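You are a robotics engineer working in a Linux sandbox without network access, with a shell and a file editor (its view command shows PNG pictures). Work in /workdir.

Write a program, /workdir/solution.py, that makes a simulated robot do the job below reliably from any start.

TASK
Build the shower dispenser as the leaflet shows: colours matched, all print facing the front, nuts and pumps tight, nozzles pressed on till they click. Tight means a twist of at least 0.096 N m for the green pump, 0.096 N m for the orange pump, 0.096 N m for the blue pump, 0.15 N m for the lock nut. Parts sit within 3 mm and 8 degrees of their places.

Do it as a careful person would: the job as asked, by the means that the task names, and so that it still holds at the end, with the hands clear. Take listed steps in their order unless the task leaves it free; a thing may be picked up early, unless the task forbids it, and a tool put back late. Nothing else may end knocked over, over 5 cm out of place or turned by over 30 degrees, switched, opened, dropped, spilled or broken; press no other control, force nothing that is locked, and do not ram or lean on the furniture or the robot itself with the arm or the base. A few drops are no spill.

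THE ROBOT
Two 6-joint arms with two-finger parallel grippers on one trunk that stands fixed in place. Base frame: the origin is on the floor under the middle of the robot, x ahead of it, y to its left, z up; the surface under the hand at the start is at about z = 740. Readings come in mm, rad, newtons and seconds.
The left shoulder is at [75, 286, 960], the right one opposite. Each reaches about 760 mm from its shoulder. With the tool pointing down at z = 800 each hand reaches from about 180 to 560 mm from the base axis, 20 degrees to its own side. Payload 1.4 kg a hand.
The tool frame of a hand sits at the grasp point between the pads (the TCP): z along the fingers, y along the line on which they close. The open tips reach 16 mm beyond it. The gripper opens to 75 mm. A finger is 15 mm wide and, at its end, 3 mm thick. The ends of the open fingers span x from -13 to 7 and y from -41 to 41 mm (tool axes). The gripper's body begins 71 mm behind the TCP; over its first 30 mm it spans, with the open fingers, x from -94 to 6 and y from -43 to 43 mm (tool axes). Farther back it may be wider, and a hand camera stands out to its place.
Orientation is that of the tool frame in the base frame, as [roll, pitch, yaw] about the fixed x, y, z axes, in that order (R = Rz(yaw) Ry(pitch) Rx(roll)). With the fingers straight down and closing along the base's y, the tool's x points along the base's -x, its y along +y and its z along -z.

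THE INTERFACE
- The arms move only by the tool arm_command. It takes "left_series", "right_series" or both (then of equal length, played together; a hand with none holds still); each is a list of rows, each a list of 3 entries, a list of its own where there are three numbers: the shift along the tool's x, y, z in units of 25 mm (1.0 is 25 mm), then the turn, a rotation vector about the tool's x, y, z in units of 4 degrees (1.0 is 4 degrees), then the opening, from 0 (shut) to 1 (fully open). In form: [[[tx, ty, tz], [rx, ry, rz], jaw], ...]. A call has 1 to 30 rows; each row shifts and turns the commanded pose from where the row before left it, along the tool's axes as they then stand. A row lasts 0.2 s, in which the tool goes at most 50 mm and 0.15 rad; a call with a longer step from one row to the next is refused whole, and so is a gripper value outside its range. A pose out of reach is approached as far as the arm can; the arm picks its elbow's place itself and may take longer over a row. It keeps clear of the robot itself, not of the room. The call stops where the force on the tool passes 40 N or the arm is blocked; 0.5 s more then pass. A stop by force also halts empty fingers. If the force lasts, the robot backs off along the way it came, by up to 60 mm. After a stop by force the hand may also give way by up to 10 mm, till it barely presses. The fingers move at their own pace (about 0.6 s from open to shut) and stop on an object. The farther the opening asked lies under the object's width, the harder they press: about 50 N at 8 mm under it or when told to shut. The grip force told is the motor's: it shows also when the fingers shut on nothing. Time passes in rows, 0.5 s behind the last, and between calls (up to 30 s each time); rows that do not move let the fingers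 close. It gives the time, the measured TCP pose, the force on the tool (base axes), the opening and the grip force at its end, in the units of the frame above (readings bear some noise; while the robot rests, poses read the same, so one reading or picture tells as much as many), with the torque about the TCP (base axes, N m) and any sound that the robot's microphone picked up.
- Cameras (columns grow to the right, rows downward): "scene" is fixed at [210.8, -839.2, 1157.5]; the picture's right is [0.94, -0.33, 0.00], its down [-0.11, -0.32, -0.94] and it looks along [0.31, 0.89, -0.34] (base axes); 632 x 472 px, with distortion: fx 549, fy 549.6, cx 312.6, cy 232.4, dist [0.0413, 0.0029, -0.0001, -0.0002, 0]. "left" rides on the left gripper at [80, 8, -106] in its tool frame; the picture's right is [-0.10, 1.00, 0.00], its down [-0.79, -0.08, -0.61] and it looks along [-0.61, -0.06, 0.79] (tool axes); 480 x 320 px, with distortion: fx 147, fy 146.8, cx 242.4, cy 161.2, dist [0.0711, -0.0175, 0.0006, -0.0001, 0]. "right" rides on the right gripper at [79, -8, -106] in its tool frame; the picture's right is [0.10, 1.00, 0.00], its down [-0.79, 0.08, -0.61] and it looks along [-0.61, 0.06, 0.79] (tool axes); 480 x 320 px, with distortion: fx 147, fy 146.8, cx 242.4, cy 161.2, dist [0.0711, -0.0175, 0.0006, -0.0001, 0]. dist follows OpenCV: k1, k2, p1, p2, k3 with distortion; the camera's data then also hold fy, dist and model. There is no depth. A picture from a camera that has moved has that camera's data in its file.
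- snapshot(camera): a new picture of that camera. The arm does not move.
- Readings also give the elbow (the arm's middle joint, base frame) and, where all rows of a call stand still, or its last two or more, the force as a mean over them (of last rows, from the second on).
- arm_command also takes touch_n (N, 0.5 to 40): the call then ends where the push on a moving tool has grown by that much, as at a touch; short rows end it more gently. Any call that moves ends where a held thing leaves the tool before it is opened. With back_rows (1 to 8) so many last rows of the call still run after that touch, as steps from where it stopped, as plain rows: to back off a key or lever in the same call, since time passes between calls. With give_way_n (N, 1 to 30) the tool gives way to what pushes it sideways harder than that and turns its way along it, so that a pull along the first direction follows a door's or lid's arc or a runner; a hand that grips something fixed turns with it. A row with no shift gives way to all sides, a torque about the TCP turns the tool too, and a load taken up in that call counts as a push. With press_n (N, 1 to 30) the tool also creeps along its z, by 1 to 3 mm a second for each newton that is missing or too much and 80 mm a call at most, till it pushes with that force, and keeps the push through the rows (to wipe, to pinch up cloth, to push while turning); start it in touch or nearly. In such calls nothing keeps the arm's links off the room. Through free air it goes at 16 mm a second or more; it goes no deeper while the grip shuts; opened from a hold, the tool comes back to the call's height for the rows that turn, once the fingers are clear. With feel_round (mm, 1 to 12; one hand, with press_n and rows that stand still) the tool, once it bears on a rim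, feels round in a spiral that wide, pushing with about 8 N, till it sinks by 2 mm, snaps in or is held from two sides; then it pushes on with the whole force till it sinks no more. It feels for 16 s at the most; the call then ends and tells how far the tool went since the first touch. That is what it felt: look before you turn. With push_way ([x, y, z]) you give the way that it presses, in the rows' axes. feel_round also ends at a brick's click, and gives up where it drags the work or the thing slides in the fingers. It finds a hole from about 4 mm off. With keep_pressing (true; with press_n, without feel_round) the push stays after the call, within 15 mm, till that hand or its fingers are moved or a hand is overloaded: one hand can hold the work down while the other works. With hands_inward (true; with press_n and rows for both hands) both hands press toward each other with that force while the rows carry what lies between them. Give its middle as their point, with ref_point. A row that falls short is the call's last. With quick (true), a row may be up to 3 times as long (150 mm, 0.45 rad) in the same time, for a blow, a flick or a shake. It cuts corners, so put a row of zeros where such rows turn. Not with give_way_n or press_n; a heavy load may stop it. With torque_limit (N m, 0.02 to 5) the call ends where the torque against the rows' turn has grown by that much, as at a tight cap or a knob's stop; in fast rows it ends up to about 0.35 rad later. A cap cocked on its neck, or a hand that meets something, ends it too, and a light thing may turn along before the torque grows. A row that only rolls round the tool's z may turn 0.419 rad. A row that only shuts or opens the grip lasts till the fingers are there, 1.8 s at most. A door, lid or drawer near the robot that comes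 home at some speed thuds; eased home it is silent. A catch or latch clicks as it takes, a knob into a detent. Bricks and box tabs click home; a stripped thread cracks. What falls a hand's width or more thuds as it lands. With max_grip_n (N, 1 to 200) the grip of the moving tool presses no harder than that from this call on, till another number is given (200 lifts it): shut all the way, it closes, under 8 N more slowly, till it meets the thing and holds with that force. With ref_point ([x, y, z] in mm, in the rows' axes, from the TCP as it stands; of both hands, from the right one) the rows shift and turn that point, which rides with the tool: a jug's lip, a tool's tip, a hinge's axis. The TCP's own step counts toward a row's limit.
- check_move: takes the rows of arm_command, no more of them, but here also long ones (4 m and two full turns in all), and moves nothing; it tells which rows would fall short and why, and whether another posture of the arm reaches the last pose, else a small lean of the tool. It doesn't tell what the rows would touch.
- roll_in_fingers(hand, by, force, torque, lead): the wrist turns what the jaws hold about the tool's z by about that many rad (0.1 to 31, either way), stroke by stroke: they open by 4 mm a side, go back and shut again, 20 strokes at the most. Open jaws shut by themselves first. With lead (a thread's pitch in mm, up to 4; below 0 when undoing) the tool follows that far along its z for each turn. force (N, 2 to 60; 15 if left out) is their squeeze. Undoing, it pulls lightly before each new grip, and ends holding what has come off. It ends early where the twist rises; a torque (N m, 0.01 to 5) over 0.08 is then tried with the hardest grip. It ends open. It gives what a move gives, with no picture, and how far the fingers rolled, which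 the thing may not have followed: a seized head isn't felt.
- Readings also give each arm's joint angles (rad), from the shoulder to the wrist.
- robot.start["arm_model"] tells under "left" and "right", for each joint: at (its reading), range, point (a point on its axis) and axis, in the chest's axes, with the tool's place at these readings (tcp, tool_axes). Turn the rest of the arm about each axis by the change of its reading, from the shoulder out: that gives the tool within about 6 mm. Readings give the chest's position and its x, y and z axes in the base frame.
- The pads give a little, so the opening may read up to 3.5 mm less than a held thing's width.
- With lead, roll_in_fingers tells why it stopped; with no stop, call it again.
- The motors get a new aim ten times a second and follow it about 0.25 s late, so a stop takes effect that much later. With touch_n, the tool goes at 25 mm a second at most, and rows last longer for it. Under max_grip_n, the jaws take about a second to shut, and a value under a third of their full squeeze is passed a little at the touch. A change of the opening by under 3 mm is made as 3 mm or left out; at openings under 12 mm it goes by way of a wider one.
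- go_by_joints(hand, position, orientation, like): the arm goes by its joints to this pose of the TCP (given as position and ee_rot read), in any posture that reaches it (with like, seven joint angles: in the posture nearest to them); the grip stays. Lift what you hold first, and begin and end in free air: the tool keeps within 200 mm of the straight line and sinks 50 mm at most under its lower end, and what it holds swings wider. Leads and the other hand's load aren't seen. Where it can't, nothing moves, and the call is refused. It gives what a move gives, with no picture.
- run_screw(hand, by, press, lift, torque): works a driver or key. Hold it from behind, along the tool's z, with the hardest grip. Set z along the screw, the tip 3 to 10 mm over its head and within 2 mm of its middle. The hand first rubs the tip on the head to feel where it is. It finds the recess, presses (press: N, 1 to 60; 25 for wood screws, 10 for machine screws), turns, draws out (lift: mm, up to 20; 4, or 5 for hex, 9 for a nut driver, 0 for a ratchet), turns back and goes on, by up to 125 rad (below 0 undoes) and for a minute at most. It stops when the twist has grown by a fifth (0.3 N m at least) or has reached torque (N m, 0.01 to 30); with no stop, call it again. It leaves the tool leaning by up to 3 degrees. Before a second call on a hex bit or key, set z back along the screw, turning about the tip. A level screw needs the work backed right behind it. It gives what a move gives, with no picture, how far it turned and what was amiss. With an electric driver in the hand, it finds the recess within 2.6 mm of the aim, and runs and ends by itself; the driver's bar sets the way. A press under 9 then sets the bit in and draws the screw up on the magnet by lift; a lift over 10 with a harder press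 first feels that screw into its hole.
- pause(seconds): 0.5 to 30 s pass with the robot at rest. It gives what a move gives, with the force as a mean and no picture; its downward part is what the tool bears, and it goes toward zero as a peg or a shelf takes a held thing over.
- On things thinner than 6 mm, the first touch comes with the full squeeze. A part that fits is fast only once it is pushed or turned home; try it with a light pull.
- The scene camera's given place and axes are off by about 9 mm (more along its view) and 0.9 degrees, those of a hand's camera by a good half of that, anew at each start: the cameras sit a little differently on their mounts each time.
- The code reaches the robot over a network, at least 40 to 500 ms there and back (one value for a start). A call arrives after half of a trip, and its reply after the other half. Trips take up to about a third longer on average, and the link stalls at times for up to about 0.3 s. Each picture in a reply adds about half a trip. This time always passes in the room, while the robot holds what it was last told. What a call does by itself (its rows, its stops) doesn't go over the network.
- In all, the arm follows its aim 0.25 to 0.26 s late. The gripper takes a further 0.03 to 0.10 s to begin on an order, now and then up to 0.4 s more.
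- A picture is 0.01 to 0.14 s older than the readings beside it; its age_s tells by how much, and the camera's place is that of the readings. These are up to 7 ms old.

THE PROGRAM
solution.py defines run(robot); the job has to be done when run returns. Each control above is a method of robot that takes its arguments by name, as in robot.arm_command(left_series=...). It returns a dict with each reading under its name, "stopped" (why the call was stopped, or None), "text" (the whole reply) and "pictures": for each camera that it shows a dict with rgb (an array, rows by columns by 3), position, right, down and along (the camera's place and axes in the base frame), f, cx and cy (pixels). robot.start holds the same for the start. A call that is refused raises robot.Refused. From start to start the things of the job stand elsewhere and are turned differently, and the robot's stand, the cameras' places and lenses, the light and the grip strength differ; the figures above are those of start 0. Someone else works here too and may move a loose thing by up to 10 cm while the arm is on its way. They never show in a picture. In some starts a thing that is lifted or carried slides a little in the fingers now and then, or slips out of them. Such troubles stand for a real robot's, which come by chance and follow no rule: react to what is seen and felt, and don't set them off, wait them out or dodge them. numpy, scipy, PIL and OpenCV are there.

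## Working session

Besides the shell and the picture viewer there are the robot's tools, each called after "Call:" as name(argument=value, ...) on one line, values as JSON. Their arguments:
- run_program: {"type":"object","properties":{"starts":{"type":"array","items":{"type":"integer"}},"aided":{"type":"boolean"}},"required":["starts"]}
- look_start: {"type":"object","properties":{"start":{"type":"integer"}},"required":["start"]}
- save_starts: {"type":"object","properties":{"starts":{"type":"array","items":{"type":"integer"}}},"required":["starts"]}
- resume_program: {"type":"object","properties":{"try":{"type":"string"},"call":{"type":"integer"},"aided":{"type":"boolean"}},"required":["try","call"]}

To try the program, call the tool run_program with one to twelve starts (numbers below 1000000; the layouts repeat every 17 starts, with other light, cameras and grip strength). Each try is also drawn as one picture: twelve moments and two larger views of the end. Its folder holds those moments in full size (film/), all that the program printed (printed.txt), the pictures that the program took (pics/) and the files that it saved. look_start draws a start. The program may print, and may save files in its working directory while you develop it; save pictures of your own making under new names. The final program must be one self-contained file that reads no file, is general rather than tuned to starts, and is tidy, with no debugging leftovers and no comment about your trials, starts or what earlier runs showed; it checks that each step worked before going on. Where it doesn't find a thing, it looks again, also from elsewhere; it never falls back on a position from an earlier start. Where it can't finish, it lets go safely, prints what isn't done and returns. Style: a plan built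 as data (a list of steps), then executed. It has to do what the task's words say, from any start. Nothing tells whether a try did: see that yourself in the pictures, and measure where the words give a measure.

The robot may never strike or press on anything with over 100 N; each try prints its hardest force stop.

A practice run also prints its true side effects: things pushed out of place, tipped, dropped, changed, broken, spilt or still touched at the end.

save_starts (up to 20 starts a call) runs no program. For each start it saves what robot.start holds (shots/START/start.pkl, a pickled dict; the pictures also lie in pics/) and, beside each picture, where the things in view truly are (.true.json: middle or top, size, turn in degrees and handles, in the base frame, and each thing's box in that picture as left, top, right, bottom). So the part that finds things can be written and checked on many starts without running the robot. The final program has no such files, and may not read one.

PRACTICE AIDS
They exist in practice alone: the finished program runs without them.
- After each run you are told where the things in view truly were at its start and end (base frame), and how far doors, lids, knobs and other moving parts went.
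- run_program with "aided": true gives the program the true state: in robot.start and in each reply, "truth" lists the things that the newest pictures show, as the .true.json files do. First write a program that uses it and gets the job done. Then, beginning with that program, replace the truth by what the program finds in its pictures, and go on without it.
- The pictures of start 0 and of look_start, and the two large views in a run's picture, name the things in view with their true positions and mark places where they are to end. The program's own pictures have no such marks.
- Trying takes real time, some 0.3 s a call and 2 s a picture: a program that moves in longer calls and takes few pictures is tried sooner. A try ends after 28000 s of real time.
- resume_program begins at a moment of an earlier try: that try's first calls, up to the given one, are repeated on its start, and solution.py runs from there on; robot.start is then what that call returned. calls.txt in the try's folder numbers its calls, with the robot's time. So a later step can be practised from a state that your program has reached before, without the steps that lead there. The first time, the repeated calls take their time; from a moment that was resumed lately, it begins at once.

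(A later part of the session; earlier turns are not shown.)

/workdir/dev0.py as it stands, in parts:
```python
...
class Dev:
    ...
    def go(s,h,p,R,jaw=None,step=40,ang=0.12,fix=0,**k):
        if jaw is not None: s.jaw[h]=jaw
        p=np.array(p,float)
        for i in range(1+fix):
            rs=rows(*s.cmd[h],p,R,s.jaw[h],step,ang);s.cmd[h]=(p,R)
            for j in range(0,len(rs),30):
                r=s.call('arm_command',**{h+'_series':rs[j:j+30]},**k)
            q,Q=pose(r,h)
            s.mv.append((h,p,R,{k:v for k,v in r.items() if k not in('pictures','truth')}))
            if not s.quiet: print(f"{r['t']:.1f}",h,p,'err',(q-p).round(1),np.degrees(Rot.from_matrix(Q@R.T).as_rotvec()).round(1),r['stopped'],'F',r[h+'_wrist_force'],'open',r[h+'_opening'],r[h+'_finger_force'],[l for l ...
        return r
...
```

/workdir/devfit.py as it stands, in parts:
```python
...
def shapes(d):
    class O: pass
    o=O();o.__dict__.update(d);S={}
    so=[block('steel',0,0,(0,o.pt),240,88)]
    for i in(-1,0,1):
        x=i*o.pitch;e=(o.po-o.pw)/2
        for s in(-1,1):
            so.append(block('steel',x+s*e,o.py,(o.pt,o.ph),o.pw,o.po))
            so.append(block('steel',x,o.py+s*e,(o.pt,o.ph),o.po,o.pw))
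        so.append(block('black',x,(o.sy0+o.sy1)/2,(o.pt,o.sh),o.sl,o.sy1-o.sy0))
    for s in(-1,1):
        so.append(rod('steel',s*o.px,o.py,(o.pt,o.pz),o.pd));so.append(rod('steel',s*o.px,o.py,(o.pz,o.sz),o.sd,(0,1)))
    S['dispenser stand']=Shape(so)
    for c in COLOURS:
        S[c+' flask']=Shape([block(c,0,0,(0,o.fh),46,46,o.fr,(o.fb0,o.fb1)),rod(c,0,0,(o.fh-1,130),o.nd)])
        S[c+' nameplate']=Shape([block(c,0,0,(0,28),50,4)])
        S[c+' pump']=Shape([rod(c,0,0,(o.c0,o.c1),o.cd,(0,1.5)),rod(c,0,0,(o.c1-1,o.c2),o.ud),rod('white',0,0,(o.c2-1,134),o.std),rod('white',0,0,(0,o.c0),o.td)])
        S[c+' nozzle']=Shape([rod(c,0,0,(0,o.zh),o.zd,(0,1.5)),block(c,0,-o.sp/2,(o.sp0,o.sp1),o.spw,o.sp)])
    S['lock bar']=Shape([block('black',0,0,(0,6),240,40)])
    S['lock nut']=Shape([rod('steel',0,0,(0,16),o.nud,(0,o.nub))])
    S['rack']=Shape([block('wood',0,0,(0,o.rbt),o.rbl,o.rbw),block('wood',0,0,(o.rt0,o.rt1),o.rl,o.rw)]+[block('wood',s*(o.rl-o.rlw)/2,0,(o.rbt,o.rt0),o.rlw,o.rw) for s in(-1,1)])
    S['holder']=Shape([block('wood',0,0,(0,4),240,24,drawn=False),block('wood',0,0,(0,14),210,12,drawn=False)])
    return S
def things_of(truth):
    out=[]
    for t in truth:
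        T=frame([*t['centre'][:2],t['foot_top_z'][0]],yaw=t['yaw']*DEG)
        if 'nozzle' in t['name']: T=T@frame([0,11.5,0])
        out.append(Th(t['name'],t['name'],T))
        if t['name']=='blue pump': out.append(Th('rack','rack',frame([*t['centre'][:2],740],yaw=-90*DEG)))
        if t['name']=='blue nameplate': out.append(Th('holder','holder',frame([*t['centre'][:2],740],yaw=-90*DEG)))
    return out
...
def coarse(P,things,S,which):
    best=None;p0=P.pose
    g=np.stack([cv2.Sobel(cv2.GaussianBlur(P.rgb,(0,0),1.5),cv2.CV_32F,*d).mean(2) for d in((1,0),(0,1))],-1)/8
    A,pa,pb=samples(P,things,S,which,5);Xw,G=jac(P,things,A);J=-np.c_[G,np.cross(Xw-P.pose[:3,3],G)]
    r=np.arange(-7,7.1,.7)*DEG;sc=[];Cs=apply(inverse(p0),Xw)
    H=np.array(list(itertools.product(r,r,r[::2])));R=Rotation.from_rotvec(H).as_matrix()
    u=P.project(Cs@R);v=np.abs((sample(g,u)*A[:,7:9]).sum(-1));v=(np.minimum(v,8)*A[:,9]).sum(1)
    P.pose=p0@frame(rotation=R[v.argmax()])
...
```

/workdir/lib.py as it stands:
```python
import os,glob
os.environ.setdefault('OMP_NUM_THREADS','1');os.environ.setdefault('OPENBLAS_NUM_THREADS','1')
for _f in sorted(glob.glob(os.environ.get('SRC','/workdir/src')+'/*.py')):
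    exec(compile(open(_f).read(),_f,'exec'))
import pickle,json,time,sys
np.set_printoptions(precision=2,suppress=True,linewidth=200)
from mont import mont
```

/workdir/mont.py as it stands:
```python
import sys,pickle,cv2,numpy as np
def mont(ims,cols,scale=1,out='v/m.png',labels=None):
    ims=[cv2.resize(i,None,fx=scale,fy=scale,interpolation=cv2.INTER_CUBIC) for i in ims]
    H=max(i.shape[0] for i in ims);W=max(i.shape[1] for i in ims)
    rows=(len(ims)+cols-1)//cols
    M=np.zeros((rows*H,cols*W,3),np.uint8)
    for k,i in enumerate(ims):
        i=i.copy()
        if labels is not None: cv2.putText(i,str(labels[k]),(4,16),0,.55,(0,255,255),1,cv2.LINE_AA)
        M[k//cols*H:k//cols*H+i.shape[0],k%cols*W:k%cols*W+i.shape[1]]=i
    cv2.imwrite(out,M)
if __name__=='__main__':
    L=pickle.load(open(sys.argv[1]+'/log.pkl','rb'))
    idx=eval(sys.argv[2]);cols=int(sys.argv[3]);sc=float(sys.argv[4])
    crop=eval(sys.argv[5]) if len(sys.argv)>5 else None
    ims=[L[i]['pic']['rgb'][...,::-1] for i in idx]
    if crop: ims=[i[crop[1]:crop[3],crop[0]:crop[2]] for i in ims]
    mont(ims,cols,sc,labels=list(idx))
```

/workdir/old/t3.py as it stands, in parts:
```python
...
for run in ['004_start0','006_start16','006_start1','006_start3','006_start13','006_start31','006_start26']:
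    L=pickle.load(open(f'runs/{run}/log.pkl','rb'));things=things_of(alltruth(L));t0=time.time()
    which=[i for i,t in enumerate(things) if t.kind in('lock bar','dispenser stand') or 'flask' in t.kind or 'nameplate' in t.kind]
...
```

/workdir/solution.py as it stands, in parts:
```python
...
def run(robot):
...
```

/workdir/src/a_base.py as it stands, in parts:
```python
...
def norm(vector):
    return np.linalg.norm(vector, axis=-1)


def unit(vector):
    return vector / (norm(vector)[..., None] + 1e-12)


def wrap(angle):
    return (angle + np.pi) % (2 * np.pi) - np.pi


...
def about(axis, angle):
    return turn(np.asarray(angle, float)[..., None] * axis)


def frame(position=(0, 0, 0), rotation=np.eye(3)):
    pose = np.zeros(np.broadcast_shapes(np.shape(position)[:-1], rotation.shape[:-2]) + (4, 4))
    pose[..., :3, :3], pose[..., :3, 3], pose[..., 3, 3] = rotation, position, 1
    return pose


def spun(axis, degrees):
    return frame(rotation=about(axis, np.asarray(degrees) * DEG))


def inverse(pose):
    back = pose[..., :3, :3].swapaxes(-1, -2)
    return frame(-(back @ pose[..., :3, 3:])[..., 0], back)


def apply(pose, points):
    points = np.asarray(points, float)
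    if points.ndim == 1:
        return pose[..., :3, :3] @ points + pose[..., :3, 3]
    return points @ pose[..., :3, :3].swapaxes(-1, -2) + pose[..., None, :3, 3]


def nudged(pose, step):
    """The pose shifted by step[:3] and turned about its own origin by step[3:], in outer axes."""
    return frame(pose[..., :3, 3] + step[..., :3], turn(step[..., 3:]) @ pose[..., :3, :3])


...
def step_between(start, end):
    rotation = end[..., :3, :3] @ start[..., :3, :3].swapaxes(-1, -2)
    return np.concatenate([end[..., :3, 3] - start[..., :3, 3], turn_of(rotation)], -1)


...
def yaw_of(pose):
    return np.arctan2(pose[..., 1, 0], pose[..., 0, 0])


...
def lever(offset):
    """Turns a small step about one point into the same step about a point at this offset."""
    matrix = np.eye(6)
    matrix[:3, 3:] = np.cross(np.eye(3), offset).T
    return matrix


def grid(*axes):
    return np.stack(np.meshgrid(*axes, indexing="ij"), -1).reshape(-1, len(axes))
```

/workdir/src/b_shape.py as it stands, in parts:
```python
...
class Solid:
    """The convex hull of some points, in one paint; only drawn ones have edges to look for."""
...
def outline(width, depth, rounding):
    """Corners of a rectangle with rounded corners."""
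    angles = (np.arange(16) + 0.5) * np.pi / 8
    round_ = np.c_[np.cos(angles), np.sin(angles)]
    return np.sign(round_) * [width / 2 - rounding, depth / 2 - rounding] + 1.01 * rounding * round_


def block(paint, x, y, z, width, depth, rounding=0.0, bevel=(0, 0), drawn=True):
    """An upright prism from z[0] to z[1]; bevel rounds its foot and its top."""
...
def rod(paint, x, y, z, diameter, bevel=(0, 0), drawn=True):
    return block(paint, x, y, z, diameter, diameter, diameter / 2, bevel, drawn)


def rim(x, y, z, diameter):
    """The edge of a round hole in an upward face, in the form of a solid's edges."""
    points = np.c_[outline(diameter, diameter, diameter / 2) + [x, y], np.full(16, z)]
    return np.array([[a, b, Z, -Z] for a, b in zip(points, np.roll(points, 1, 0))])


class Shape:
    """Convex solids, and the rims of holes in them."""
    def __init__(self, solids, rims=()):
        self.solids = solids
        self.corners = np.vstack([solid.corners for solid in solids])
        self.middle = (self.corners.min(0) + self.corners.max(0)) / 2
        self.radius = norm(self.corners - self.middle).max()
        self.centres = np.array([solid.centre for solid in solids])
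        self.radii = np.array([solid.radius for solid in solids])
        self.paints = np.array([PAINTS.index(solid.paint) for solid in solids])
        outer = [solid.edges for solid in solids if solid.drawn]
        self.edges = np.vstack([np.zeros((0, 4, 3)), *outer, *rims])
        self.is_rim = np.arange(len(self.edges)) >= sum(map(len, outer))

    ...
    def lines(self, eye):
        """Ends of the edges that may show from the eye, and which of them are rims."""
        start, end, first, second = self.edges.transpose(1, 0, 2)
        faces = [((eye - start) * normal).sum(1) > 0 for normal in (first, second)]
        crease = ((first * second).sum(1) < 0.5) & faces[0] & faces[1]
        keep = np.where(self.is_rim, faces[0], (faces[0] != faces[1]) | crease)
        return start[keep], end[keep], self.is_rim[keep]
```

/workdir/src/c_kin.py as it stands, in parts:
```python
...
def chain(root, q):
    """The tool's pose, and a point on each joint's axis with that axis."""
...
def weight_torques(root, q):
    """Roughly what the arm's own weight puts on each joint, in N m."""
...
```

```bash
cd /workdir; cat > src/d_things.py <<'E'


# ---------------------------------------------------------------- the things
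# Each has its origin in the middle of its foot, and its front towards its own -y.

POCKETS = dict(zip(COLOURS, (-62.0, 0.0, 62.0)))
POSTS = (-106.0, 106.0)
ROW, SLOT_ROW, FLOOR = 8.0, -33.0, 4.7


class Kind(Shape):
    """A shape with its marks (patches of one paint that give it away) and its ways of resting."""

    def __init__(self, solids, marks, rests, rims=(), round_=False):
        super().__init__(solids, rims)
        self.marks, self.rests, self.round = marks, rests, round_


def rest(height, axis=Z, degrees=0):
    return frame((0, 0, TABLE + height)) @ spun(axis, degrees)


def stand_kind():
    slots = [block("black", x, SLOT_ROW, (FLOOR, 14.2), 57, 11) for x in POCKETS.values()]
    solids = [block("steel", 0, 0, (0, FLOOR), 240, 88), *slots]
    for x, side in itertools.product(POCKETS.values(), (-25.25, 25.25)):
        solids += [block("steel", x + side, ROW, (FLOOR, 24.8), 2.5, 53),
                   block("steel", x, ROW + side, (FLOOR, 24.8), 53, 2.5)]
    for x in POSTS:
        solids += [rod("steel", x, ROW, (FLOOR, 113.4), 13.8), rod("steel", x, ROW, (113, 130.7), 7.8, (0, 1))]
    marks = [(block("grey", 0, 0, (0, 8), 240, 88), 1.0), (block("black", 0, SLOT_ROW, (5, 14), 181, 11), 0.4)]
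    return Kind(solids, marks, [rest(0)])


def flask_kind(colour):
    solids = [block(colour, 0, 0, (0, 102.8), 46, 46, 5, (3, 4)), rod(colour, 0, 0, (102, 130), 22.9)]
    marks = [(block(colour, 0, 0, (1, 102), 44, 44), 1.0), (block(colour, 0, 0, (104, 130), 20, 20), 0.4)]
    return Kind(solids, marks, [rest(0), rest(23, X, 90)], [rim(0, 0, 130, 17)])


def plate_kind(colour):
    plate = block(colour, 0, 0, (0, 28), 50, 4)
    return Kind([plate], [(block(colour, 0, 0, (10, 28), 50, 4), 1.0)], [rest(4), rest(2, X, 90), rest(2, X, -90)])


def bar_kind():
    bar = block("black", 0, 0, (0, 6), 240, 40)
    rims = [rim(x, 0, 6, 26) for x in POCKETS.values()] + [rim(x, 0, 6, 9) for x in POSTS]
    return Kind([bar], [(block("grey", 0, 0, (0, 6), 240, 40), 1.0)], [rest(10), rest(0)], rims)


def nut_kind():
    marks = [(rod("grey", 0, 0, (0, 15), 21), 1.0)]
    return Kind([rod("steel", 0, 0, (0, 16), 21.4, (0, 2))], marks, [rest(0), rest(11, X, 90)], round_=True)


def pump_kind(colour):
    solids = [rod(colour, 0, 0, (98, 115), 31.8, (0, 1.5)), rod(colour, 0, 0, (114, 123.1), 15),
              rod("white", 0, 0, (122, 134), 7.2), rod("white", 0, 0, (0, 98), 5.2)]
    marks = [(rod(colour, 0, 0, (98, 116), 31), 1.0)]
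    return Kind(solids, marks, [rest(10), rest(2.6, X, 82.2)], round_=True)


def nozzle_kind(colour):
    spout = block(colour, 0, -21, (11, 17), 6.7, 26)
    marks = [(rod(colour, 0, 0, (0, 18), 21), 1.0), (block(colour, 0, -23, (11, 17), 6.7, 22), 0.6)]
    rests = [rest(0), rest(18, Y, 180), rest(10.6, Y, 90), rest(10.6, Y, -90)]
    return Kind([rod(colour, 0, 0, (0, 17.8), 21.2, (0, 1.5)), spout], marks, rests)


def rack_kind():
    solids = [block("wood", 0, 0, (0, 4), 180, 62, drawn=False), block("wood", 0, 0, (98.6, 107.4), 180, 39),
              *[block("wood", x, 0, (4, 99), 7.5, 39) for x in (-86, 86)]]
    return Kind(solids, [(block("wood", 0, 0, (0, 107), 180, 42), 1.0)], [rest(0)])


def holder_kind():
    solids = [block("wood", 0, 0, (0, 4), 240, 24, drawn=False), block("wood", 0, 0, (0, 14), 210, 12, drawn=False)]
    return Kind(solids, [(block("wood", 0, 0, (0, 6), 240, 24), 1.0)], [rest(0)])


def hand_shape(side, opening):
    """Fingers, body and camera in the tool's frame."""
    def finger(sign, *sections):
        return Solid([[x, sign * (opening / 2 + y), z] for z, front, back, inner, outer in sections
                      for x in (front, back) for y in (inner, outer)], "black")

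    sections = [(16, 7, -4, 0, 3), (-24, 7, -48, 1, 13), (-46, 7, -94, 3, 20), (-71, 7, -94, 3, 20)]
    fingers = [finger(sign, *part) for sign in (-1, 1) for part in (sections[:2], sections[1:])]
    stalk = Solid([[x, 8 * side + y, z + rise] for x, z in ((-20, -108), (80, -118))
                   for y in (-5, 5) for rise in (-5, 5)], "black")
    return Shape([*fingers, block("black", -44, 0, (-88, -71), 100, 86), rod("black", -44, 0, (-195, -88), 62),
                  stalk, block("black", 88, 8 * side, (-132, -108), 24, 24)])


class Thing:
    """A thing of the job, placed in the room, in a hand or on another thing."""

    def __init__(self, name, kind, slot):
        self.name, self.kind, self.slot = name, kind, slot
        self.parent, self.local, self.known = None, np.eye(4), False

    @property
    def pose(self):
        return self.local if self.parent is None else self.parent.pose @ self.local

    @property
    def middle(self):
        return apply(self.pose, self.kind.middle)


def make_things(first_slot):
    kinds = {"stand": stand_kind(), "bar": bar_kind(), "first nut": nut_kind(), "second nut": nut_kind(),
             "rack": rack_kind(), "holder": holder_kind()}
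    for colour in COLOURS:
        kinds |= {f"{colour} flask": flask_kind(colour), f"{colour} nameplate": plate_kind(colour),
                  f"{colour} pump": pump_kind(colour), f"{colour} nozzle": nozzle_kind(colour)}
    return {name: Thing(name, kind, first_slot + 6 * k + np.arange(6)) for k, (name, kind) in enumerate(kinds.items())}
E
cat > src/e_arm.py <<'E'


# ---------------------------------------------------------------- an arm and how it truly lies

ARM_SPREAD = np.array([[0.02, 0.03, 0.03, 0.045, 0.04, 0.04],      # joint offsets
                       [0, 0.003, 0.003, 0.008, 0.008, 0],         # sag for each N m
                       [0.0012, 0.0015, 0.002, 0.003, 0.002, 0.002],   # what changes with the posture
                       [3, 3, 3, 0.008, 0.008, 0.008],             # the place of its root
                       [3.5, 3.5, 3.5, 0.008, 0.008, 0.008]])      # the camera on its mount
WOBBLE = 2


def camera_pose(data):
    axes = Rotation.from_matrix(np.c_[data["right"], data["down"], data["along"]]).as_matrix()
    return frame(data["position"], axes)


class Arm:
    """One arm: its readings, and the errors that lie between them and the truth."""

    def __init__(self, name, start, first_slot):
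        self.name, self.side = name, 1 if name == "left" else -1
        model, chest = start["arm_model"][name], np.array(start["chest position"])
        self.root = chest + [*model["point"][0][:2], model["point"][1][2]]
        self.read(start)
        self.mount = inverse(chain(self.root, self.q)[0]) @ camera_pose(start["pictures"][name])
        self.errors = np.zeros(ARM_SPREAD.shape)
        self.slot = first_slot + np.arange(ARM_SPREAD.size)
        self.last_look, self.tint = self.q, table_tint(np.asarray(start["pictures"][name]["rgb"]))

    def read(self, reply):
        turned = Rotation.from_euler("xyz", reply[f"{self.name}_ee_rot"]).as_matrix()
        self.q = joints_for(self.root, frame(reply[f"{self.name}_position"], turned))
        self.opening = reply[f"{self.name}_opening"]
        self.wrench = np.r_[reply[f"{self.name}_wrist_force"], reply[f"{self.name}_wrist_torque"]]

    def footing(self, errors):
        return nudged(frame(self.root), errors[..., 3, :]) @ frame(-self.root)

    def bend(self, q, errors):
        return errors[..., 0, :] + errors[..., 1, :] * weight_torques(self.root, q) + errors[..., WOBBLE, :]

    def tool_at(self, q, errors=None):
        errors = self.errors if errors is None else errors
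        return self.footing(errors) @ chain(self.root, q + self.bend(q, errors))[0]

    def camera_at(self, q, errors=None):
        errors = self.errors if errors is None else errors
        return self.tool_at(q, errors) @ nudged(self.mount, errors[..., 4, :])

    def joints_for(self, pose):
        """The readings at which the tool truly has this pose."""
        bent = joints_for(self.root, inverse(self.footing(self.errors)) @ pose)
        return bent - self.bend(bent - self.errors[0], self.errors)

    @property
    def pose(self):
        return self.tool_at(self.q)

    def effects(self, place, q):
        """How each error shifts and turns the tool or the camera, about the room's origin."""
        trials = self.errors + 1e-5 * np.eye(self.errors.size).reshape(-1, *self.errors.shape)
        pose = place(q)
        return lever(-pose[:3, 3]) @ step_between(pose, place(q, trials)).T / 1e-5
E
cat > src/f_picture.py <<'E'


# ---------------------------------------------------------------- pictures

HUES = {"table": (0.14, -0.33), "grey": (0.05, -0.13), "wood": (0.31, -0.56),
        "green": (-0.42, -0.54), "orange": (0.6, -1.05), "blue": (-0.33, 0.27)}
SHADES = np.array([(1.13, 1, 0.72), (1.02, 1, 0.92), (1.02, 1, 0.92), (1, 1, 1), (1.45, 1, 0.52),
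                   (0.5, 1, 0.5), (2.1, 1, 0.28), (0.55, 1, 1.6)])
COARSE = 3


def hue_of(rgb):
    logs = np.log(cv2.GaussianBlur(rgb.astype(np.float32), (0, 0), 0.6) + 2)
    return logs[..., ::2] - logs[..., 1:2]


def table_tint(rgb):
    """The gains that give the table its usual hue in this camera."""
    hues, mode = hue_of(rgb).reshape(-1, 2), np.array(HUES["table"])
    for radius in (0.2, 0.12, 0.08, 0.05, 0.05):
        mode = np.median(hues[norm(hues - mode) < radius], 0)
    return np.exp(np.insert(HUES["table"] - mode, 1, 0)).astype(np.float32)


def contrast(first, second):
    """Colour weights that rise from one paint to the other, or zeros where the sign is open."""
    if "black" in (first, second):
        return np.full(3, ((first == "black") - (second == "black")) / 3)
    if first == second or not {first, second} & set(COLOURS):
        return np.zeros(3)
    return unit(unit(SHADES[PAINTS.index(second)]) - unit(SHADES[PAINTS.index(first)]))


CONTRASTS = np.array([[contrast(first, second) for second in PAINTS] for first in PAINTS])


def sample(image, pixels, **options):
    flat = np.asarray(pixels, np.float32).reshape(len(pixels), -1, 2)
    values = cv2.remap(image, flat, None, options.pop("mode", cv2.INTER_LINEAR), **options)
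    return values.reshape(pixels.shape[:-1] + image.shape[2:])


class Picture:
    """One picture of a hand's camera, with its lens and the arm's posture at that moment."""

    def __init__(self, data, arm):
        self.arm, self.hand = arm, hand_shape(arm.side, arm.opening)
        self.q = joints_for(arm.root, camera_pose(data) @ inverse(arm.mount))
        self.raw = np.asarray(data["rgb"], np.uint8)
        self.size = np.array(self.raw.shape[1::-1])
        self.focal = np.array([data["f"], data.get("fy", data["f"])])
        self.centre = np.array([data["cx"], data["cy"]])
        self.dist = np.asarray(data.get("dist", np.zeros(5)), float)
        self.likeness = self.sort_paints(self.raw * arm.tint)
        self.place()

    def place(self):
        self.pose, self.tool = self.arm.camera_at(self.q), self.arm.tool_at(self.q)

    def sort_paints(self, rgb):
        """For each paint, how much each pixel looks like it, from -100 to 100."""
        hues = hue_of(rgb)
        gaps = {name: norm(hues - np.float32(hue)) for name, hue in HUES.items()}
        lead = {name: (np.min([gaps[other] for other in gaps if other != name], 0) - gaps[name]) / 0.08
                for name in gaps}
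        level = np.median(rgb[..., 1][lead["table"] > 0.5]) if (lead["table"] > 0.5).any() else 170
        light = rgb.max(-1) / level
        for colour in (*COLOURS, "wood"):
            lead[colour] = np.minimum(lead[colour], (light - 0.1) / 0.08)
        lead["black"] = (0.42 - light) / 0.15
        lead["grey"] = np.maximum(lead["grey"], (0.15 - light) / 0.08)
        self.gain = self.arm.tint * np.float32(170 / level)
        return {name: (100 * np.clip(value, -1, 1)).astype(np.int8) for name, value in lead.items()}

    def distort(self, flat):
        k1, k2, p1, p2, k3 = self.dist
        x, y = flat[..., 0], flat[..., 1]
        r2 = x * x + y * y
        held = np.minimum(r2, 4.0)
        radial = 1 + held * (k1 + held * (k2 + held * k3))
        return np.stack([x * radial + 2 * p1 * x * y + p2 * (r2 + 2 * x * x),
                         y * radial + p1 * (r2 + 2 * y * y) + 2 * p2 * x * y], -1)

    def pixels(self, points):
        local = (points - self.pose[:3, 3]) @ self.pose[:3, :3]
        flat = local[..., :2] / np.maximum(local[..., 2:], 1.0)
        flat /= np.maximum(norm(flat)[..., None] / 6, 1)
        return self.distort(flat) * self.focal + self.centre

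    def rays(self, pixels):
        flat = seen = (pixels - self.centre) / self.focal
        for _ in range(6):
            flat = flat + seen - self.distort(flat)
        return unit(np.concatenate([flat, np.ones_like(flat[..., :1])], -1)) @ self.pose[:3, :3].T

    def shows(self, pixels, margin=4):
        return ((pixels >= margin) & (pixels <= self.size - 1 - margin)).all(-1)

    def cast(self, pixels, things):
        """What the hand and these things put at these pixels: distance, paint, and whether it is the hand."""
        rays = self.rays(pixels).reshape(-1, 3)
        depth, paint, hand = np.full(len(rays), 5000.0), np.zeros(len(rays), int), np.zeros(len(rays), bool)
        for shape, pose in [(thing.kind, thing.pose) for thing in things] + [(self.hand, self.tool)]:
            far, painted = shape.cast(apply(inverse(pose), self.pose[:3, 3]), rays @ pose[:3, :3])
            nearer = far < depth
            depth[nearer], paint[nearer], hand[nearer] = far[nearer], painted[nearer], shape is self.hand
        return [value.reshape(pixels.shape[:-1]) for value in (depth, paint, hand)]

    def edge_offsets(self, pixels, normals, weights, reach):
        """Along each normal: where the picture has an edge of the kind expected, and how clear it is."""
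        steps = np.arange(-np.ceil(3 * reach) - 1, np.ceil(3 * reach) + 1.1, 0.5)
        line = pixels[:, None] + normals[:, None] * steps[:, None]
        rgb = self.raw * self.gain
        profile = sum(sample(rgb, line + k * normals[:, None, ::-1] * [1, -1], borderMode=cv2.BORDER_REPLICATE)
                      for k in (-1, 0, 1)) / 3
        rise, steps = profile[:, 2:] - profile[:, :-2], steps[2:-2]
        rise = np.where(weights.any(1)[:, None], (rise * weights[:, None]).sum(-1), 0.4 * norm(rise))
        before, here, after = rise[:, :-2], rise[:, 1:-1], rise[:, 2:]
        merit = np.where((here >= before) & (here > after), np.maximum(here, 0), 0) * np.exp(-(steps / reach) ** 2 / 2)
        best = np.arange(len(pixels)), merit.argmax(1)
        bend = np.minimum(before[best] - 2 * here[best] + after[best], -1e-6)
        offsets = steps[best[1]] + np.clip(0.25 * (before[best] - after[best]) / bend, -0.25, 0.25)
        return offsets, (merit[best] > 0) * here[best] ** 2 / (here[best] ** 2 + 30)


class Backdrop:
    """A picture together with what the hand and the known things hide or explain in it."""

    SCALES = np.array([0.35, 0.7, 0.9, 1.12, 1.35])
    SIGNS = np.array([1, 1, 1, -1.5, -1.5]) / 6
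    WAYS = unit(outline(2, 2, 1)[::2])

    def __init__(self, picture, things):
        self.picture = picture
        cells = grid(*[np.arange(COARSE // 2, size + COARSE, COARSE) for size in picture.size[::-1]])[:, ::-1]
        depth, paint, _ = picture.cast(cells.reshape(-1, len(np.unique(cells[:, 0])), 2), things)
        self.depth, self.paint = cv2.erode(depth.astype(np.float32), np.ones((3, 3))), paint
        self.maps = {}

    def enlarged(self, coarse):
        width, height = self.picture.size
        return coarse.repeat(COARSE, 0).repeat(COARSE, 1)[:height, :width]

    def open_map(self, paint):
        """A paint's likeness, with zeros where a known thing has that paint."""
        if paint not in self.maps:
            alike = [PAINTS.index(name) for name in (("steel", "white", "black") if paint == "grey" else [paint])]
            taken = cv2.dilate(np.isin(self.paint, alike).astype(np.uint8), np.ones((3, 3)))
            self.maps[paint] = (self.picture.likeness[paint] * self.enlarged(taken == 0)).astype(np.int16)
        return self.maps[paint]

    def evidence(self, kind, poses):
        """For each pose: how well the marks agree with the picture, and how much of them is in view."""
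        agreement, seen = np.zeros(len(poses)), np.zeros(len(poses))
        for mark, share in kind.marks:
            pixels = self.picture.pixels(apply(poses, mark.corners[::1 + len(mark.corners) // 32]))
            centre = pixels.mean(1, keepdims=True)
            hull = np.take_along_axis(pixels - centre, (pixels @ self.WAYS.T).argmax(1)[..., None], 1)
            sides = np.roll(hull, -1, 1) - hull
            lengths = norm(sides)
            rim_ = hull[:, :, None] + sides[:, :, None] * np.array([[1 / 6], [1 / 2], [5 / 6]])
            probes = centre[:, None, None] + rim_[..., None, :] * self.SCALES[:, None]
            distance = norm(apply(poses, mark.centre) - self.picture.pose[:3, 3])
            free = sample(self.depth, probes / COARSE - 0.33, mode=cv2.INTER_NEAREST) > distance[:, None, None, None] - 12
            values = sample(self.open_map(mark.paint), probes) * free / 100
            weight = share * lengths / np.maximum(lengths.sum(1, keepdims=True), 70)
            inside = (free * (values != 0))[..., :3].mean((2, 3))
            agreement += (weight * (values @ self.SIGNS).mean(2) * (inside > 0)).sum(1)
            seen += (weight * inside).sum(1)
        return agreement, seen
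E
sed -i 's/self.paints = np.array(\[PAINTS.index(solid.paint) for solid in solids\])/self.paints = np.array([PAINTS.index(solid.paint) for solid in solids])/' src/b_shape.py
cat > src/g_map.py <<'E'


# ---------------------------------------------------------------- the map

RESTING = np.array([8, 8, 0.2, 0.002, 0.002, 0.15])
LOOSE = np.array([8, 8, 6, 0.2, 0.2, 0.2])
MODEL_ERROR = np.diag(np.array([0.2, 0.2, 0.2, 0.002, 0.002, 0.002]) ** 2)


class Map:
    """Where the things are and how the arms truly lie, estimated together in one Kalman filter."""

    def __init__(self, start):
        self.arms = [Arm(name, start, k * ARM_SPREAD.size) for k, name in enumerate(("left", "right"))]
        self.things = make_things(2 * ARM_SPREAD.size)
        self.spread = np.diag(np.r_[np.tile(ARM_SPREAD.ravel(), 2), np.ones(6 * len(self.things))] ** 2)
        self.random = np.random.default_rng(0)

    def known(self, *without):
        return [thing for thing in self.things.values() if thing.known and thing not in without]

    def put(self, thing, pose, spread, parent=None):
        """Takes the thing to be at this pose, to within this spread in its parent's axes."""
        thing.parent, thing.known = parent, True
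        thing.local = pose if parent is None else inverse(parent.pose) @ pose
        self.spread[thing.slot, :] = self.spread[:, thing.slot] = 0
        self.loosen(thing, spread)

    def loosen(self, thing, spread):
        self.spread[thing.slot, thing.slot] += np.square(spread)

    def effects(self, node):
        """How each unknown shifts and turns a thing or a tool, about the room's origin."""
        matrix = np.zeros((6, len(self.spread)))
        if isinstance(node, Arm):
            matrix[:, node.slot] = node.effects(node.tool_at, node.q)
        elif node is not None:
            axes = np.eye(3) if node.parent is None else node.parent.pose[:3, :3]
            matrix = self.effects(node.parent)
            matrix[:, node.slot] = lever(-node.pose[:3, 3]) @ np.kron(np.eye(2), axes)
        return matrix

    def absorb(self, change):
        for arm in self.arms:
            arm.errors = arm.errors + change[arm.slot].reshape(ARM_SPREAD.shape)
        for thing in self.known():
            thing.local = nudged(thing.local, change[thing.slot])

    def enter(self, picture):
        """Forgets what held only for the posture of this arm's last picture."""
        arm = picture.arm
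        keep, slot = np.exp(-norm(picture.q - arm.last_look) / 0.7), arm.slot.reshape(-1, 6)[WOBBLE]
        arm.last_look = picture.q
        arm.errors[WOBBLE] *= keep
        self.spread[slot, :] *= keep
        self.spread[:, slot] *= keep
        self.spread[slot, slot] += (1 - keep ** 2) * ARM_SPREAD[WOBBLE] ** 2
        picture.place()

    # ------------------------------------------------------------ searching by paint

    def best_pose(self, kind, backdrops, poses, jitter):
        """The pose that agrees best with the pictures, starting from these; and its score, at most 1."""
        for scale in (0.5, 0.3, 0.17, 0.1, 0):
            agreement, seen = np.sum([backdrop.evidence(kind, poses) for backdrop in backdrops], 0)
            scores = agreement / (seen + 0.25 * np.sqrt(len(backdrops)))
            order = np.argsort(-scores)[:12]
            best = poses[order[0]], scores[order[0]]
            steps = scale * self.random.standard_normal((25, len(order), 6)) @ jitter
            steps[0] = 0
            centred = poses[order] @ frame(kind.middle)
            poses = (nudged(centred, steps) @ frame(-kind.middle)).reshape(-1, 4, 4)
        return best

    def search(self, thing, backdrops, rest_):
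        """Looks all over the pictures for the thing in one of its ways of resting."""
        mark, spots = thing.kind.marks[0][0], [np.zeros((0, 3))]
        centre = apply(rest_, mark.centre)
        for backdrop in backdrops:
            rays = backdrop.picture.rays(np.argwhere(backdrop.open_map(mark.paint)[::2, ::2] > 50)[:, ::-1] * 2.0)
            eye, rays = backdrop.picture.pose[:3, 3], rays[rays[:, 2] < -0.1]
            points = eye + rays * (centre[2] - eye[2]) / rays[:, 2:]
            spots.append(points[(np.abs(points[:, :2] - [480, 0]) < [330, 680]).all(1)])
        cells, votes = np.unique((np.vstack(spots) / 8).round() * 8 * [1, 1, 0], axis=0, return_counts=True)
        if not len(cells):
            return None, 0
        count = int(np.clip(12 * len(cells), 200, 2500))
        chosen = cells[self.random.choice(len(cells), count, p=np.sqrt(votes) / np.sqrt(votes).sum())]
        poses = frame(chosen, about(Z, self.random.uniform(0, 2 * np.pi, count))) @ frame(-centre * [1, 1, 0]) @ rest_
        size = thing.kind.radius
        return self.best_pose(thing.kind, backdrops, poses, np.diag([8 + size / 5, 8 + size / 5, 0, 0, 0, 0.6]))

    # ------------------------------------------------------------ measuring by edges

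    def edge_points(self, picture, thing):
        """Points on the thing's edges that show: own place, direction, contrast, and weight."""
        pose, eye = thing.pose, picture.pose[:3, 3]
        start, end, is_rim = thing.kind.lines(apply(inverse(pose), eye))
        lengths = np.minimum(norm(picture.pixels(apply(pose, start)) - picture.pixels(apply(pose, end))), 300) / 2.5
        counts = np.maximum(lengths.round(), 1).astype(int)
        line = np.repeat(np.arange(len(start)), counts)
        shares = (np.arange(len(line)) - (np.cumsum(counts) - counts)[line] + 0.5) / counts[line]
        points, ways = start[line] + (end - start)[line] * shares[:, None], unit(end - start)[line]
        pixels, normals, _ = self.edge_geometry(picture, pose, points, ways)
        rows = np.flatnonzero(picture.shows(pixels))
        probes = pixels[rows] + normals[rows] * np.array([0, -0.7, 0.7, -2.5, 2.5])[:, None, None]
        depth, paint, hand = picture.cast(probes, self.known())
        rims = is_rim[line][rows]
        keep = (depth[0] > norm(apply(pose, points[rows]) - eye) - 0.8) & (hand[1:3] == hand[3:]).all(0)
        keep &= (paint[1] != paint[2]) | rims | (paint[1] == PAINTS.index("steel"))
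        rows = rows[keep]
        return points[rows], ways[rows], CONTRASTS[paint[1], paint[2]][keep], np.minimum(lengths / counts, 1)[line][rows]

    @staticmethod
    def edge_geometry(picture, pose, points, ways):
        """Pixels and normals of edge points, and how a step of the thing moves them along the normals."""
        placed = apply(pose, points)
        pixels = picture.pixels(placed)
        slopes = (picture.pixels(placed + 0.01 * np.eye(3)[:, None]) - pixels) / 0.01
        normals = unit(np.einsum("kna,nk->na", slopes, ways @ pose[:3, :3].T))[:, ::-1] * [1, -1]
        pull = np.einsum("kna,na->nk", slopes, normals)
        return pixels, normals, np.c_[pull, np.cross(placed - pose[:3, 3], pull)]

    def fit(self, picture, thing, prior, backdrop):
        """Moves the thing onto its edges in the picture; gives the fit's quality and its normal equations."""
        expected = thing.pose
        to_local = np.eye(4) if thing.parent is None else inverse(thing.parent.pose)
        edges = self.edge_points(picture, thing)
        if edges[3].sum() < 6:
            return None
        slopes = self.edge_geometry(picture, expected, *edges[:2])[2]
        doubt = np.sqrt(((slopes @ prior) * slopes).sum(1).mean())
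        if doubt > 2:
            at_middle = lever(thing.middle - expected[:3, 3])
            jitter = np.linalg.cholesky(at_middle @ prior @ at_middle.T + 1e-9 * np.eye(6)).T
            steps = 1.4 * self.random.standard_normal((int(min(40 * doubt ** 2, 1500)), 6)) @ jitter
            poses = nudged(expected @ frame(thing.kind.middle), steps) @ frame(-thing.kind.middle)
            thing.local = to_local @ self.best_pose(thing.kind, [backdrop()], poses, 1.4 * jitter)[0]
        reaches = [2.5, 1.7, 1.2, 0.9, 0.9][0 if doubt > 1.2 else 2:]
        for k, reach in enumerate(reaches):
            if doubt > 1.2 and k in (0, 2):
                edges = self.edge_points(picture, thing)
                if edges[3].sum() < 6:
                    return None
            pixels, normals, slopes = self.edge_geometry(picture, thing.pose, *edges[:2])
            offsets, clarity = picture.edge_offsets(pixels, normals, edges[2], reach)
            step = step_between(expected, thing.pose)
            offsets += slopes @ step
            for _ in range(4):
                weights = clarity * edges[3] / (1 + ((offsets - slopes @ step) / (0.6 * reach)) ** 2) ** 2
                weighted = slopes.T * weights / (0.7 * reach) ** 2
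                information, pull = weighted @ slopes, weighted @ offsets
                step = np.linalg.solve(np.eye(6) + prior @ information, prior @ pull)
            thing.local = to_local @ nudged(expected, step)
        quality = (clarity * edges[3]) @ (np.abs(offsets - slopes @ step) < 0.75) / edges[3].sum()
        return quality, edges[3].sum(), information, pull

    def measure(self, picture, thing, least=0.5):
        """Corrects the map by the thing's edges. Gives the fit's quality, or None if too little is in view."""
        link = self.effects(thing)
        link[:, picture.arm.slot] -= picture.arm.effects(picture.arm.camera_at, picture.q)
        link = lever(thing.pose[:3, 3]) @ link
        prior, before = link @ self.spread @ link.T, thing.local
        result = self.fit(picture, thing, prior + MODEL_ERROR, lambda: Backdrop(picture, self.known(thing)))
        thing.local = before
        if result is None:
            return None
        quality, count, information, pull = result
        damping = np.linalg.inv(np.eye(6) + information @ (prior + MODEL_ERROR))
        surprise = (damping @ pull) @ (prior + MODEL_ERROR) @ (damping @ pull)
        self.last_fit = quality, count, surprise
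        if quality >= least and surprise < 40:
            gain = self.spread @ link.T @ damping
            self.spread -= gain @ information @ link @ self.spread
            self.spread = (self.spread + self.spread.T) / 2
            self.absorb(gain @ pull)
            picture.place()
            return quality
        return 0.0
E
cat > devv.py <<'E'
from lib import *
def load_run(run):
    L=pickle.load(open(f'runs/{run}/log.pkl','rb'));st=int(run.split('start')[1])
    S=pickle.load(open(f'shots/{st%17}/start.pkl','rb'))
    if st>=17:
        for h in('left','right'):
            j=json.load(open(f'runs/{run}/pics/000_{h}.json'));d=dict(S['pictures'][h]);d['rgb']=cv2.imread(f'runs/{run}/pics/000_{h}.png')[...,::-1]
            S['pictures'][h]=d
    return S,L
def truth_poses(truth):
    out={};nuts=['first nut','second nut']
    for t in truth:
        T=frame([*t['centre'][:2],t['foot_top_z'][0]],about(Z,t['yaw']*DEG));n=t['name'].replace('dispenser ','').replace('lock ','')
        if 'nozzle' in n: T=T@frame([0,11.5,0])
        if n=='nut':
            if not nuts: continue
            n=nuts.pop(0)
        out[n]=T
    return out
def all_truth(st):
    T={}
    for c in ('scene','left','right'):
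        for t in json.load(open(f'/workdir/shots/{st%17}/pics/000_{c}.true.json'))['things']: T[(t['name'],tuple(t['centre']))]=t
    return truth_poses(T.values())
def overlay(M,P,things=None,sc=2,hand=True,crop=None):
    im=cv2.resize(P.raw[...,::-1],None,fx=sc,fy=sc,interpolation=cv2.INTER_CUBIC)
    def dots(u,c):
        for x,y in ((u[P.shows(u,1)]+.5)*sc-.5).round().astype(int): im[y,x]=c
    for t in things or M.known():
        e=M.edge_points(P,t);dots(P.pixels(apply(t.pose,e[0])),(255,0,255))
    if hand:
        a,b,_=P.hand.lines(apply(inverse(P.tool),P.pose[:3,3]));pts=(a[:,None]+(b-a)[:,None]*np.linspace(0,1,25)[:,None]).reshape(-1,3)
        pts=pts[pts[:,2]>-90];dots(P.pixels(apply(P.tool,pts)),(0,255,255))
    if crop: im=im[crop[1]*sc:crop[3]*sc,crop[0]*sc:crop[2]*sc]
    return im
E
cat > t1.py <<'E'
from devv import *
S,L=load_run('006_start1');M=Map(S);ims=[]
for i in (0,7,19,36):
    l=L[i];arm=M.arms[l['cam']=='right'];arm.read(l['read']);t=time.time();P=Picture(l['pic'],arm);t1=time.time();B=Backdrop(P,[]);print(t1-t,time.time()-t1,arm.tint)
    v=np.zeros((320,480,3),np.uint8)
    for n,c in dict(table=(60,90,110),grey=(255,255,255),wood=(0,100,150),green=(0,255,0),orange=(0,140,255),blue=(255,80,0),black=(255,0,255)).items():
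        w=np.maximum(P.likeness[n],0)[...,None]/100;v=(v*(1-w)+w*c).astype(np.uint8)
    ims+=[overlay(M,P,sc=1),v]
mont(ims,2,1.2)
E
python3 t1.py
```

```text
0.03601264953613281 0.008477449417114258 [1.02 1.   0.98]
0.03226208686828613 0.008334875106811523 [1.02 1.   0.98]
0.0340113639831543 0.008521318435668945 [1.02 1.   0.95]
0.03462791442871094 0.008359909057617188 [1.02 1.   0.95]
```

View /workdir/v/m.png

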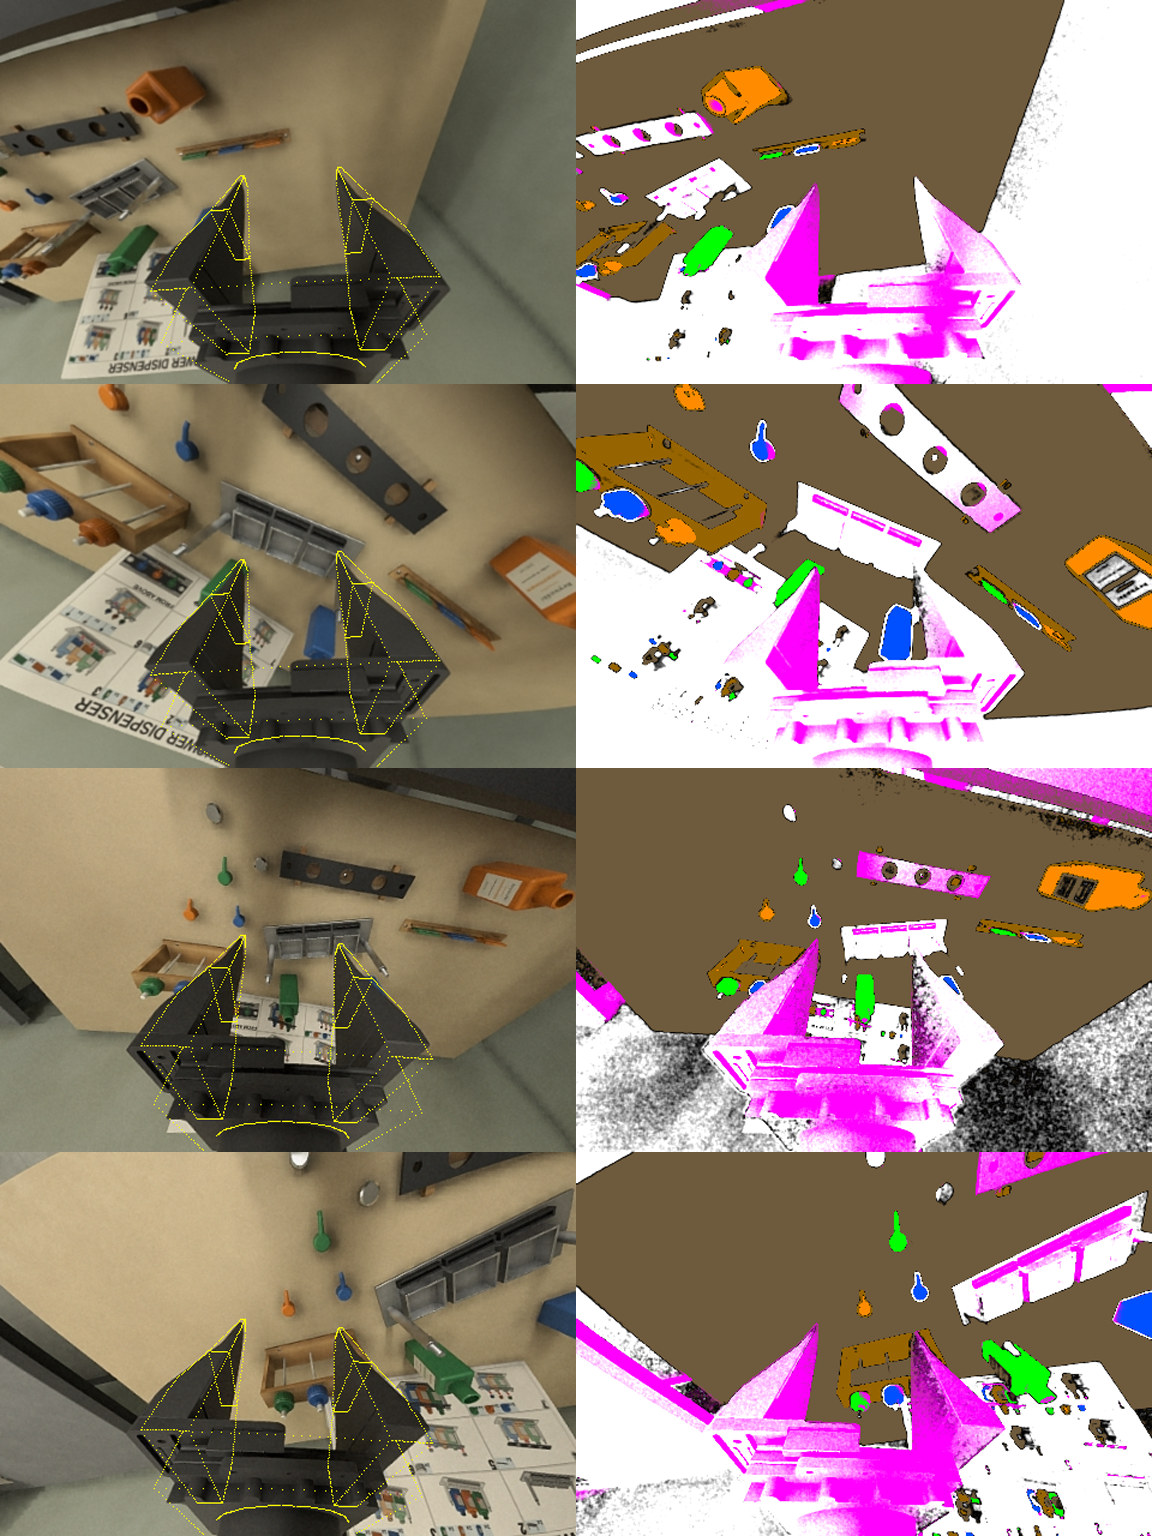

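```bash
cd /workdir; sed -i 's/"orange": (0.6, -1.05)/"orange": (0.56, -0.92)/' src/f_picture.py
cat >> devv.py <<'E'
def errors(M,T,show=True):
    names=[n for n in T if n in M.things and M.things[n].known]
    T=dict(T)
    if 'first nut' in names:
        nuts=[T['first nut'],T['second nut']]
        for n in('first nut','second nut'):
            if M.things[n].known: T[n]=min(nuts,key=lambda p:norm(p[:3,3]-M.things[n].pose[:3,3]))
    A=np.array([M.things[n].pose[:2,3] for n in names]);B=np.array([T[n][:2,3] for n in names]);ok=norm(A-B)<35
    a,b=A-A[ok].mean(0),B-B[ok].mean(0);an=np.arctan2((a[ok,0]*b[ok,1]-a[ok,1]*b[ok,0]).sum(),(a*b)[ok].sum());e=a@about(Z,an)[:2,:2].T-b
    out={}
    for n,x in zip(names,e):
        y=wrap(yaw_of(M.things[n].pose)+an-yaw_of(T[n]))/DEG;k=M.things[n].kind
        per=90 if 'flask' in n else 180 if n=='bar' or 'plate' in n else 360
        out[n]=(norm(x),0 if k.round else (y+per/2)%per-per/2,M.things[n].pose[2,3]-T[n][2,3])
    if show: print(' gauge',A[ok].mean(0)-B[ok].mean(0),round(an/DEG,2),' '.join(f"{n[0]}{n.split()[-1][:3]}:{v[0]:.1f}/{v[1]:.0f}" for n,v in out.items()),'MISSING',[n for n,t in M.things.items() if not t.known])
    return out
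E
cat > t2.py <<'E'
from devv import *
run=sys.argv[1];S,L=load_run(run);M=Map(S);T=all_truth(int(run.split('start')[1]));Ps=[]
ANCH=['bar','stand']+[c+' flask' for c in COLOURS]
for i,l in enumerate(L[:-1]):
    if i%19 in(2,3,4,17,18): continue
    t0=time.time();arm=M.arms[l['cam']=='right'];arm.read(l['read']);P=Picture(l['pic'],arm);Ps.append(P);M.enter(P);s=''
    for th in M.known():
        M.last_fit=None;q=M.measure(P,th)
        if q is not None: s+=f" {th.name[:3]}{'' if q else '!'}:{M.last_fit[0]:.2f}/{M.last_fit[1]:.0f}/{M.last_fit[2]:.0f}"
    for n in ANCH:
        th=M.things[n]
        if th.known: continue
        pose,sc=M.search(th,[Backdrop(P,M.known())],th.kind.rests[0]);s+=f' ?{n[:3]} {sc:.2f}'
        if sc>.5:
            M.put(th,pose,RESTING*[3,3,1,1,1,1]);q=M.measure(P,th,.6);s+=f' err {norm(pose[:3,3]-T[n][:3,3]):.0f} q {M.last_fit[0]:.2f}'
            th.known=bool(q)
    print(i,f'{time.time()-t0:.1f}s',s)
errors(M,T)
for a in M.arms: print(a.errors[0]/DEG,a.errors[1]*1000,a.errors[3],a.errors[4,:3],a.errors[4,3:]/DEG)
pickle.dump((M,Ps),open(f'v/{run}.pkl','wb'))
E
python3 t2.py 006_start1
```

```text
0 0.5s  ?bar 0.48 ?sta 0.62 err 36 q 0.64 ?gre 0.71 err 26 q 0.78 ?ora 0.65 err 12 q 0.61 ?blu 0.61 err 36 q 0.24
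1 0.3s  sta:0.59/477/10 gre:0.89/51/1 ?bar 0.78 err 378 q 0.17 ?blu 0.55 err 29 q 0.06
5 0.3s  sta:0.63/715/4 gre:0.82/75/13 ?bar 0.65 err 32 q 0.08 ?blu 0.51 err 31 q 0.88
6 0.2s  sta!:0.42/804/2 gre:0.79/60/6 blu:0.89/94/3 ?bar 0.76 err 475 q 0.04
7 0.2s  sta:0.57/705/2 gre:0.86/29/1 ora:0.84/69/9 blu:0.69/46/5 ?bar 0.73 err 315 q 0.22
8 0.2s  sta!:0.48/932/1 gre:0.67/59/2 blu:0.66/30/0 ?bar 0.57 err 99 q 0.13
9 0.2s  sta:0.57/1125/2 gre:0.77/74/2 blu:0.88/133/8 ?bar 0.64 err 359 q 0.20
10 0.2s  sta:0.71/774/27 gre:0.84/66/1 ?bar 0.67 err 414 q 0.27
11 0.1s  sta:0.73/778/13 gre:0.80/70/5 ?bar 0.59 err 590 q 0.27
12 0.2s  sta:0.85/893/12 gre:0.87/100/5 ?bar 0.63 err 6 q 0.56
13 0.2s  sta:0.68/881/7 gre:0.79/87/10 ora!:0.48/38/4 blu:0.71/7/1 ?bar 0.77 err 359 q 0.21
14 0.2s  sta:0.72/998/12 ora!:0.44/73/0 ?bar 0.73 err 11 q 0.80
15 0.1s  sta:0.69/463/8 bar:0.53/80/0 ora!:0.30/120/0 blu:0.82/94/7
16 0.1s  sta:0.67/652/5 bar!:0.44/176/18 gre:0.89/21/0 blu:0.86/50/1
19 0.2s  sta!:0.46/498/2 bar:0.89/208/2 gre:0.82/49/0 ora:0.88/95/18 blu:0.98/6/0
20 0.1s  sta:0.64/617/3 bar:0.87/202/1 gre:0.73/57/0 ora:0.86/35/4 blu:0.92/54/3
24 0.1s  sta:0.76/732/4 bar:0.82/216/1 gre:0.82/25/0 ora:0.72/110/2 blu:0.91/61/5
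25 0.1s  sta:0.72/956/5 bar:0.73/248/4 gre:0.81/143/1
26 0.1s  sta:0.82/871/3 bar:0.88/171/3 ora:0.50/28/0 blu:0.93/126/10
27 0.1s  sta:0.85/848/7 bar:0.91/145/2 gre:0.88/34/1 ora:0.67/36/0 blu:0.92/98/3
28 0.1s  sta:0.81/854/3 bar:0.90/200/1 gre:0.85/110/4 ora:0.72/65/0 blu:0.83/64/1
29 0.1s  sta:0.77/1075/5 bar:0.79/59/1 gre:0.82/47/1 ora:0.92/21/1 blu:0.98/34/1
30 0.1s  sta:0.77/1078/4 gre:0.81/79/3 blu:0.98/46/1
31 0.1s  sta:0.77/874/2 bar:0.57/80/3 gre:0.76/70/1 blu:0.93/99/4
32 0.1s  sta:0.82/854/3 bar:0.82/194/1 gre:0.83/47/0 blu:0.96/58/3
33 0.1s  sta:0.82/821/10 bar:0.56/256/1 gre:0.85/61/1 blu:0.91/83/1
34 0.1s  sta:0.76/604/2 gre:0.66/127/3
35 0.1s  sta:0.71/846/4 gre:0.80/101/1 blu:0.93/18/1
 gauge [-1.47 -7.29] 1.02 ssta:1.1/0 gfla:1.5/-0 ofla:1.6/0 bfla:1.8/-1 bbar:0.8/0 MISSING ['first nut', 'second nut', 'rack', 'holder', 'green nameplate', 'green pump', 'green nozzle', 'orange nameplate', 'orange pump', 'orange nozzle', 'blue nameplate', 'blue pump', 'blue nozzle']
[-1.25  1.25 -2.51  0.71  1.72 -2.64] [ 0.    1.21  0.4  -5.    2.35  0.  ] [ 0.65  0.85  4.84  0.   -0.01 -0.  ] [0.37 4.08 4.51] [0.11 0.26 0.06]
[-0.96 -0.39 -0.12  1.25  0.78  2.85] [ 0.    0.54  2.05  2.94 -0.34  0.  ] [ 0.78 -1.16 -1.94  0.   -0.01 -0.  ] [-0.11  0.7   2.16] [-0.07 -0.2  -0.16]
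```

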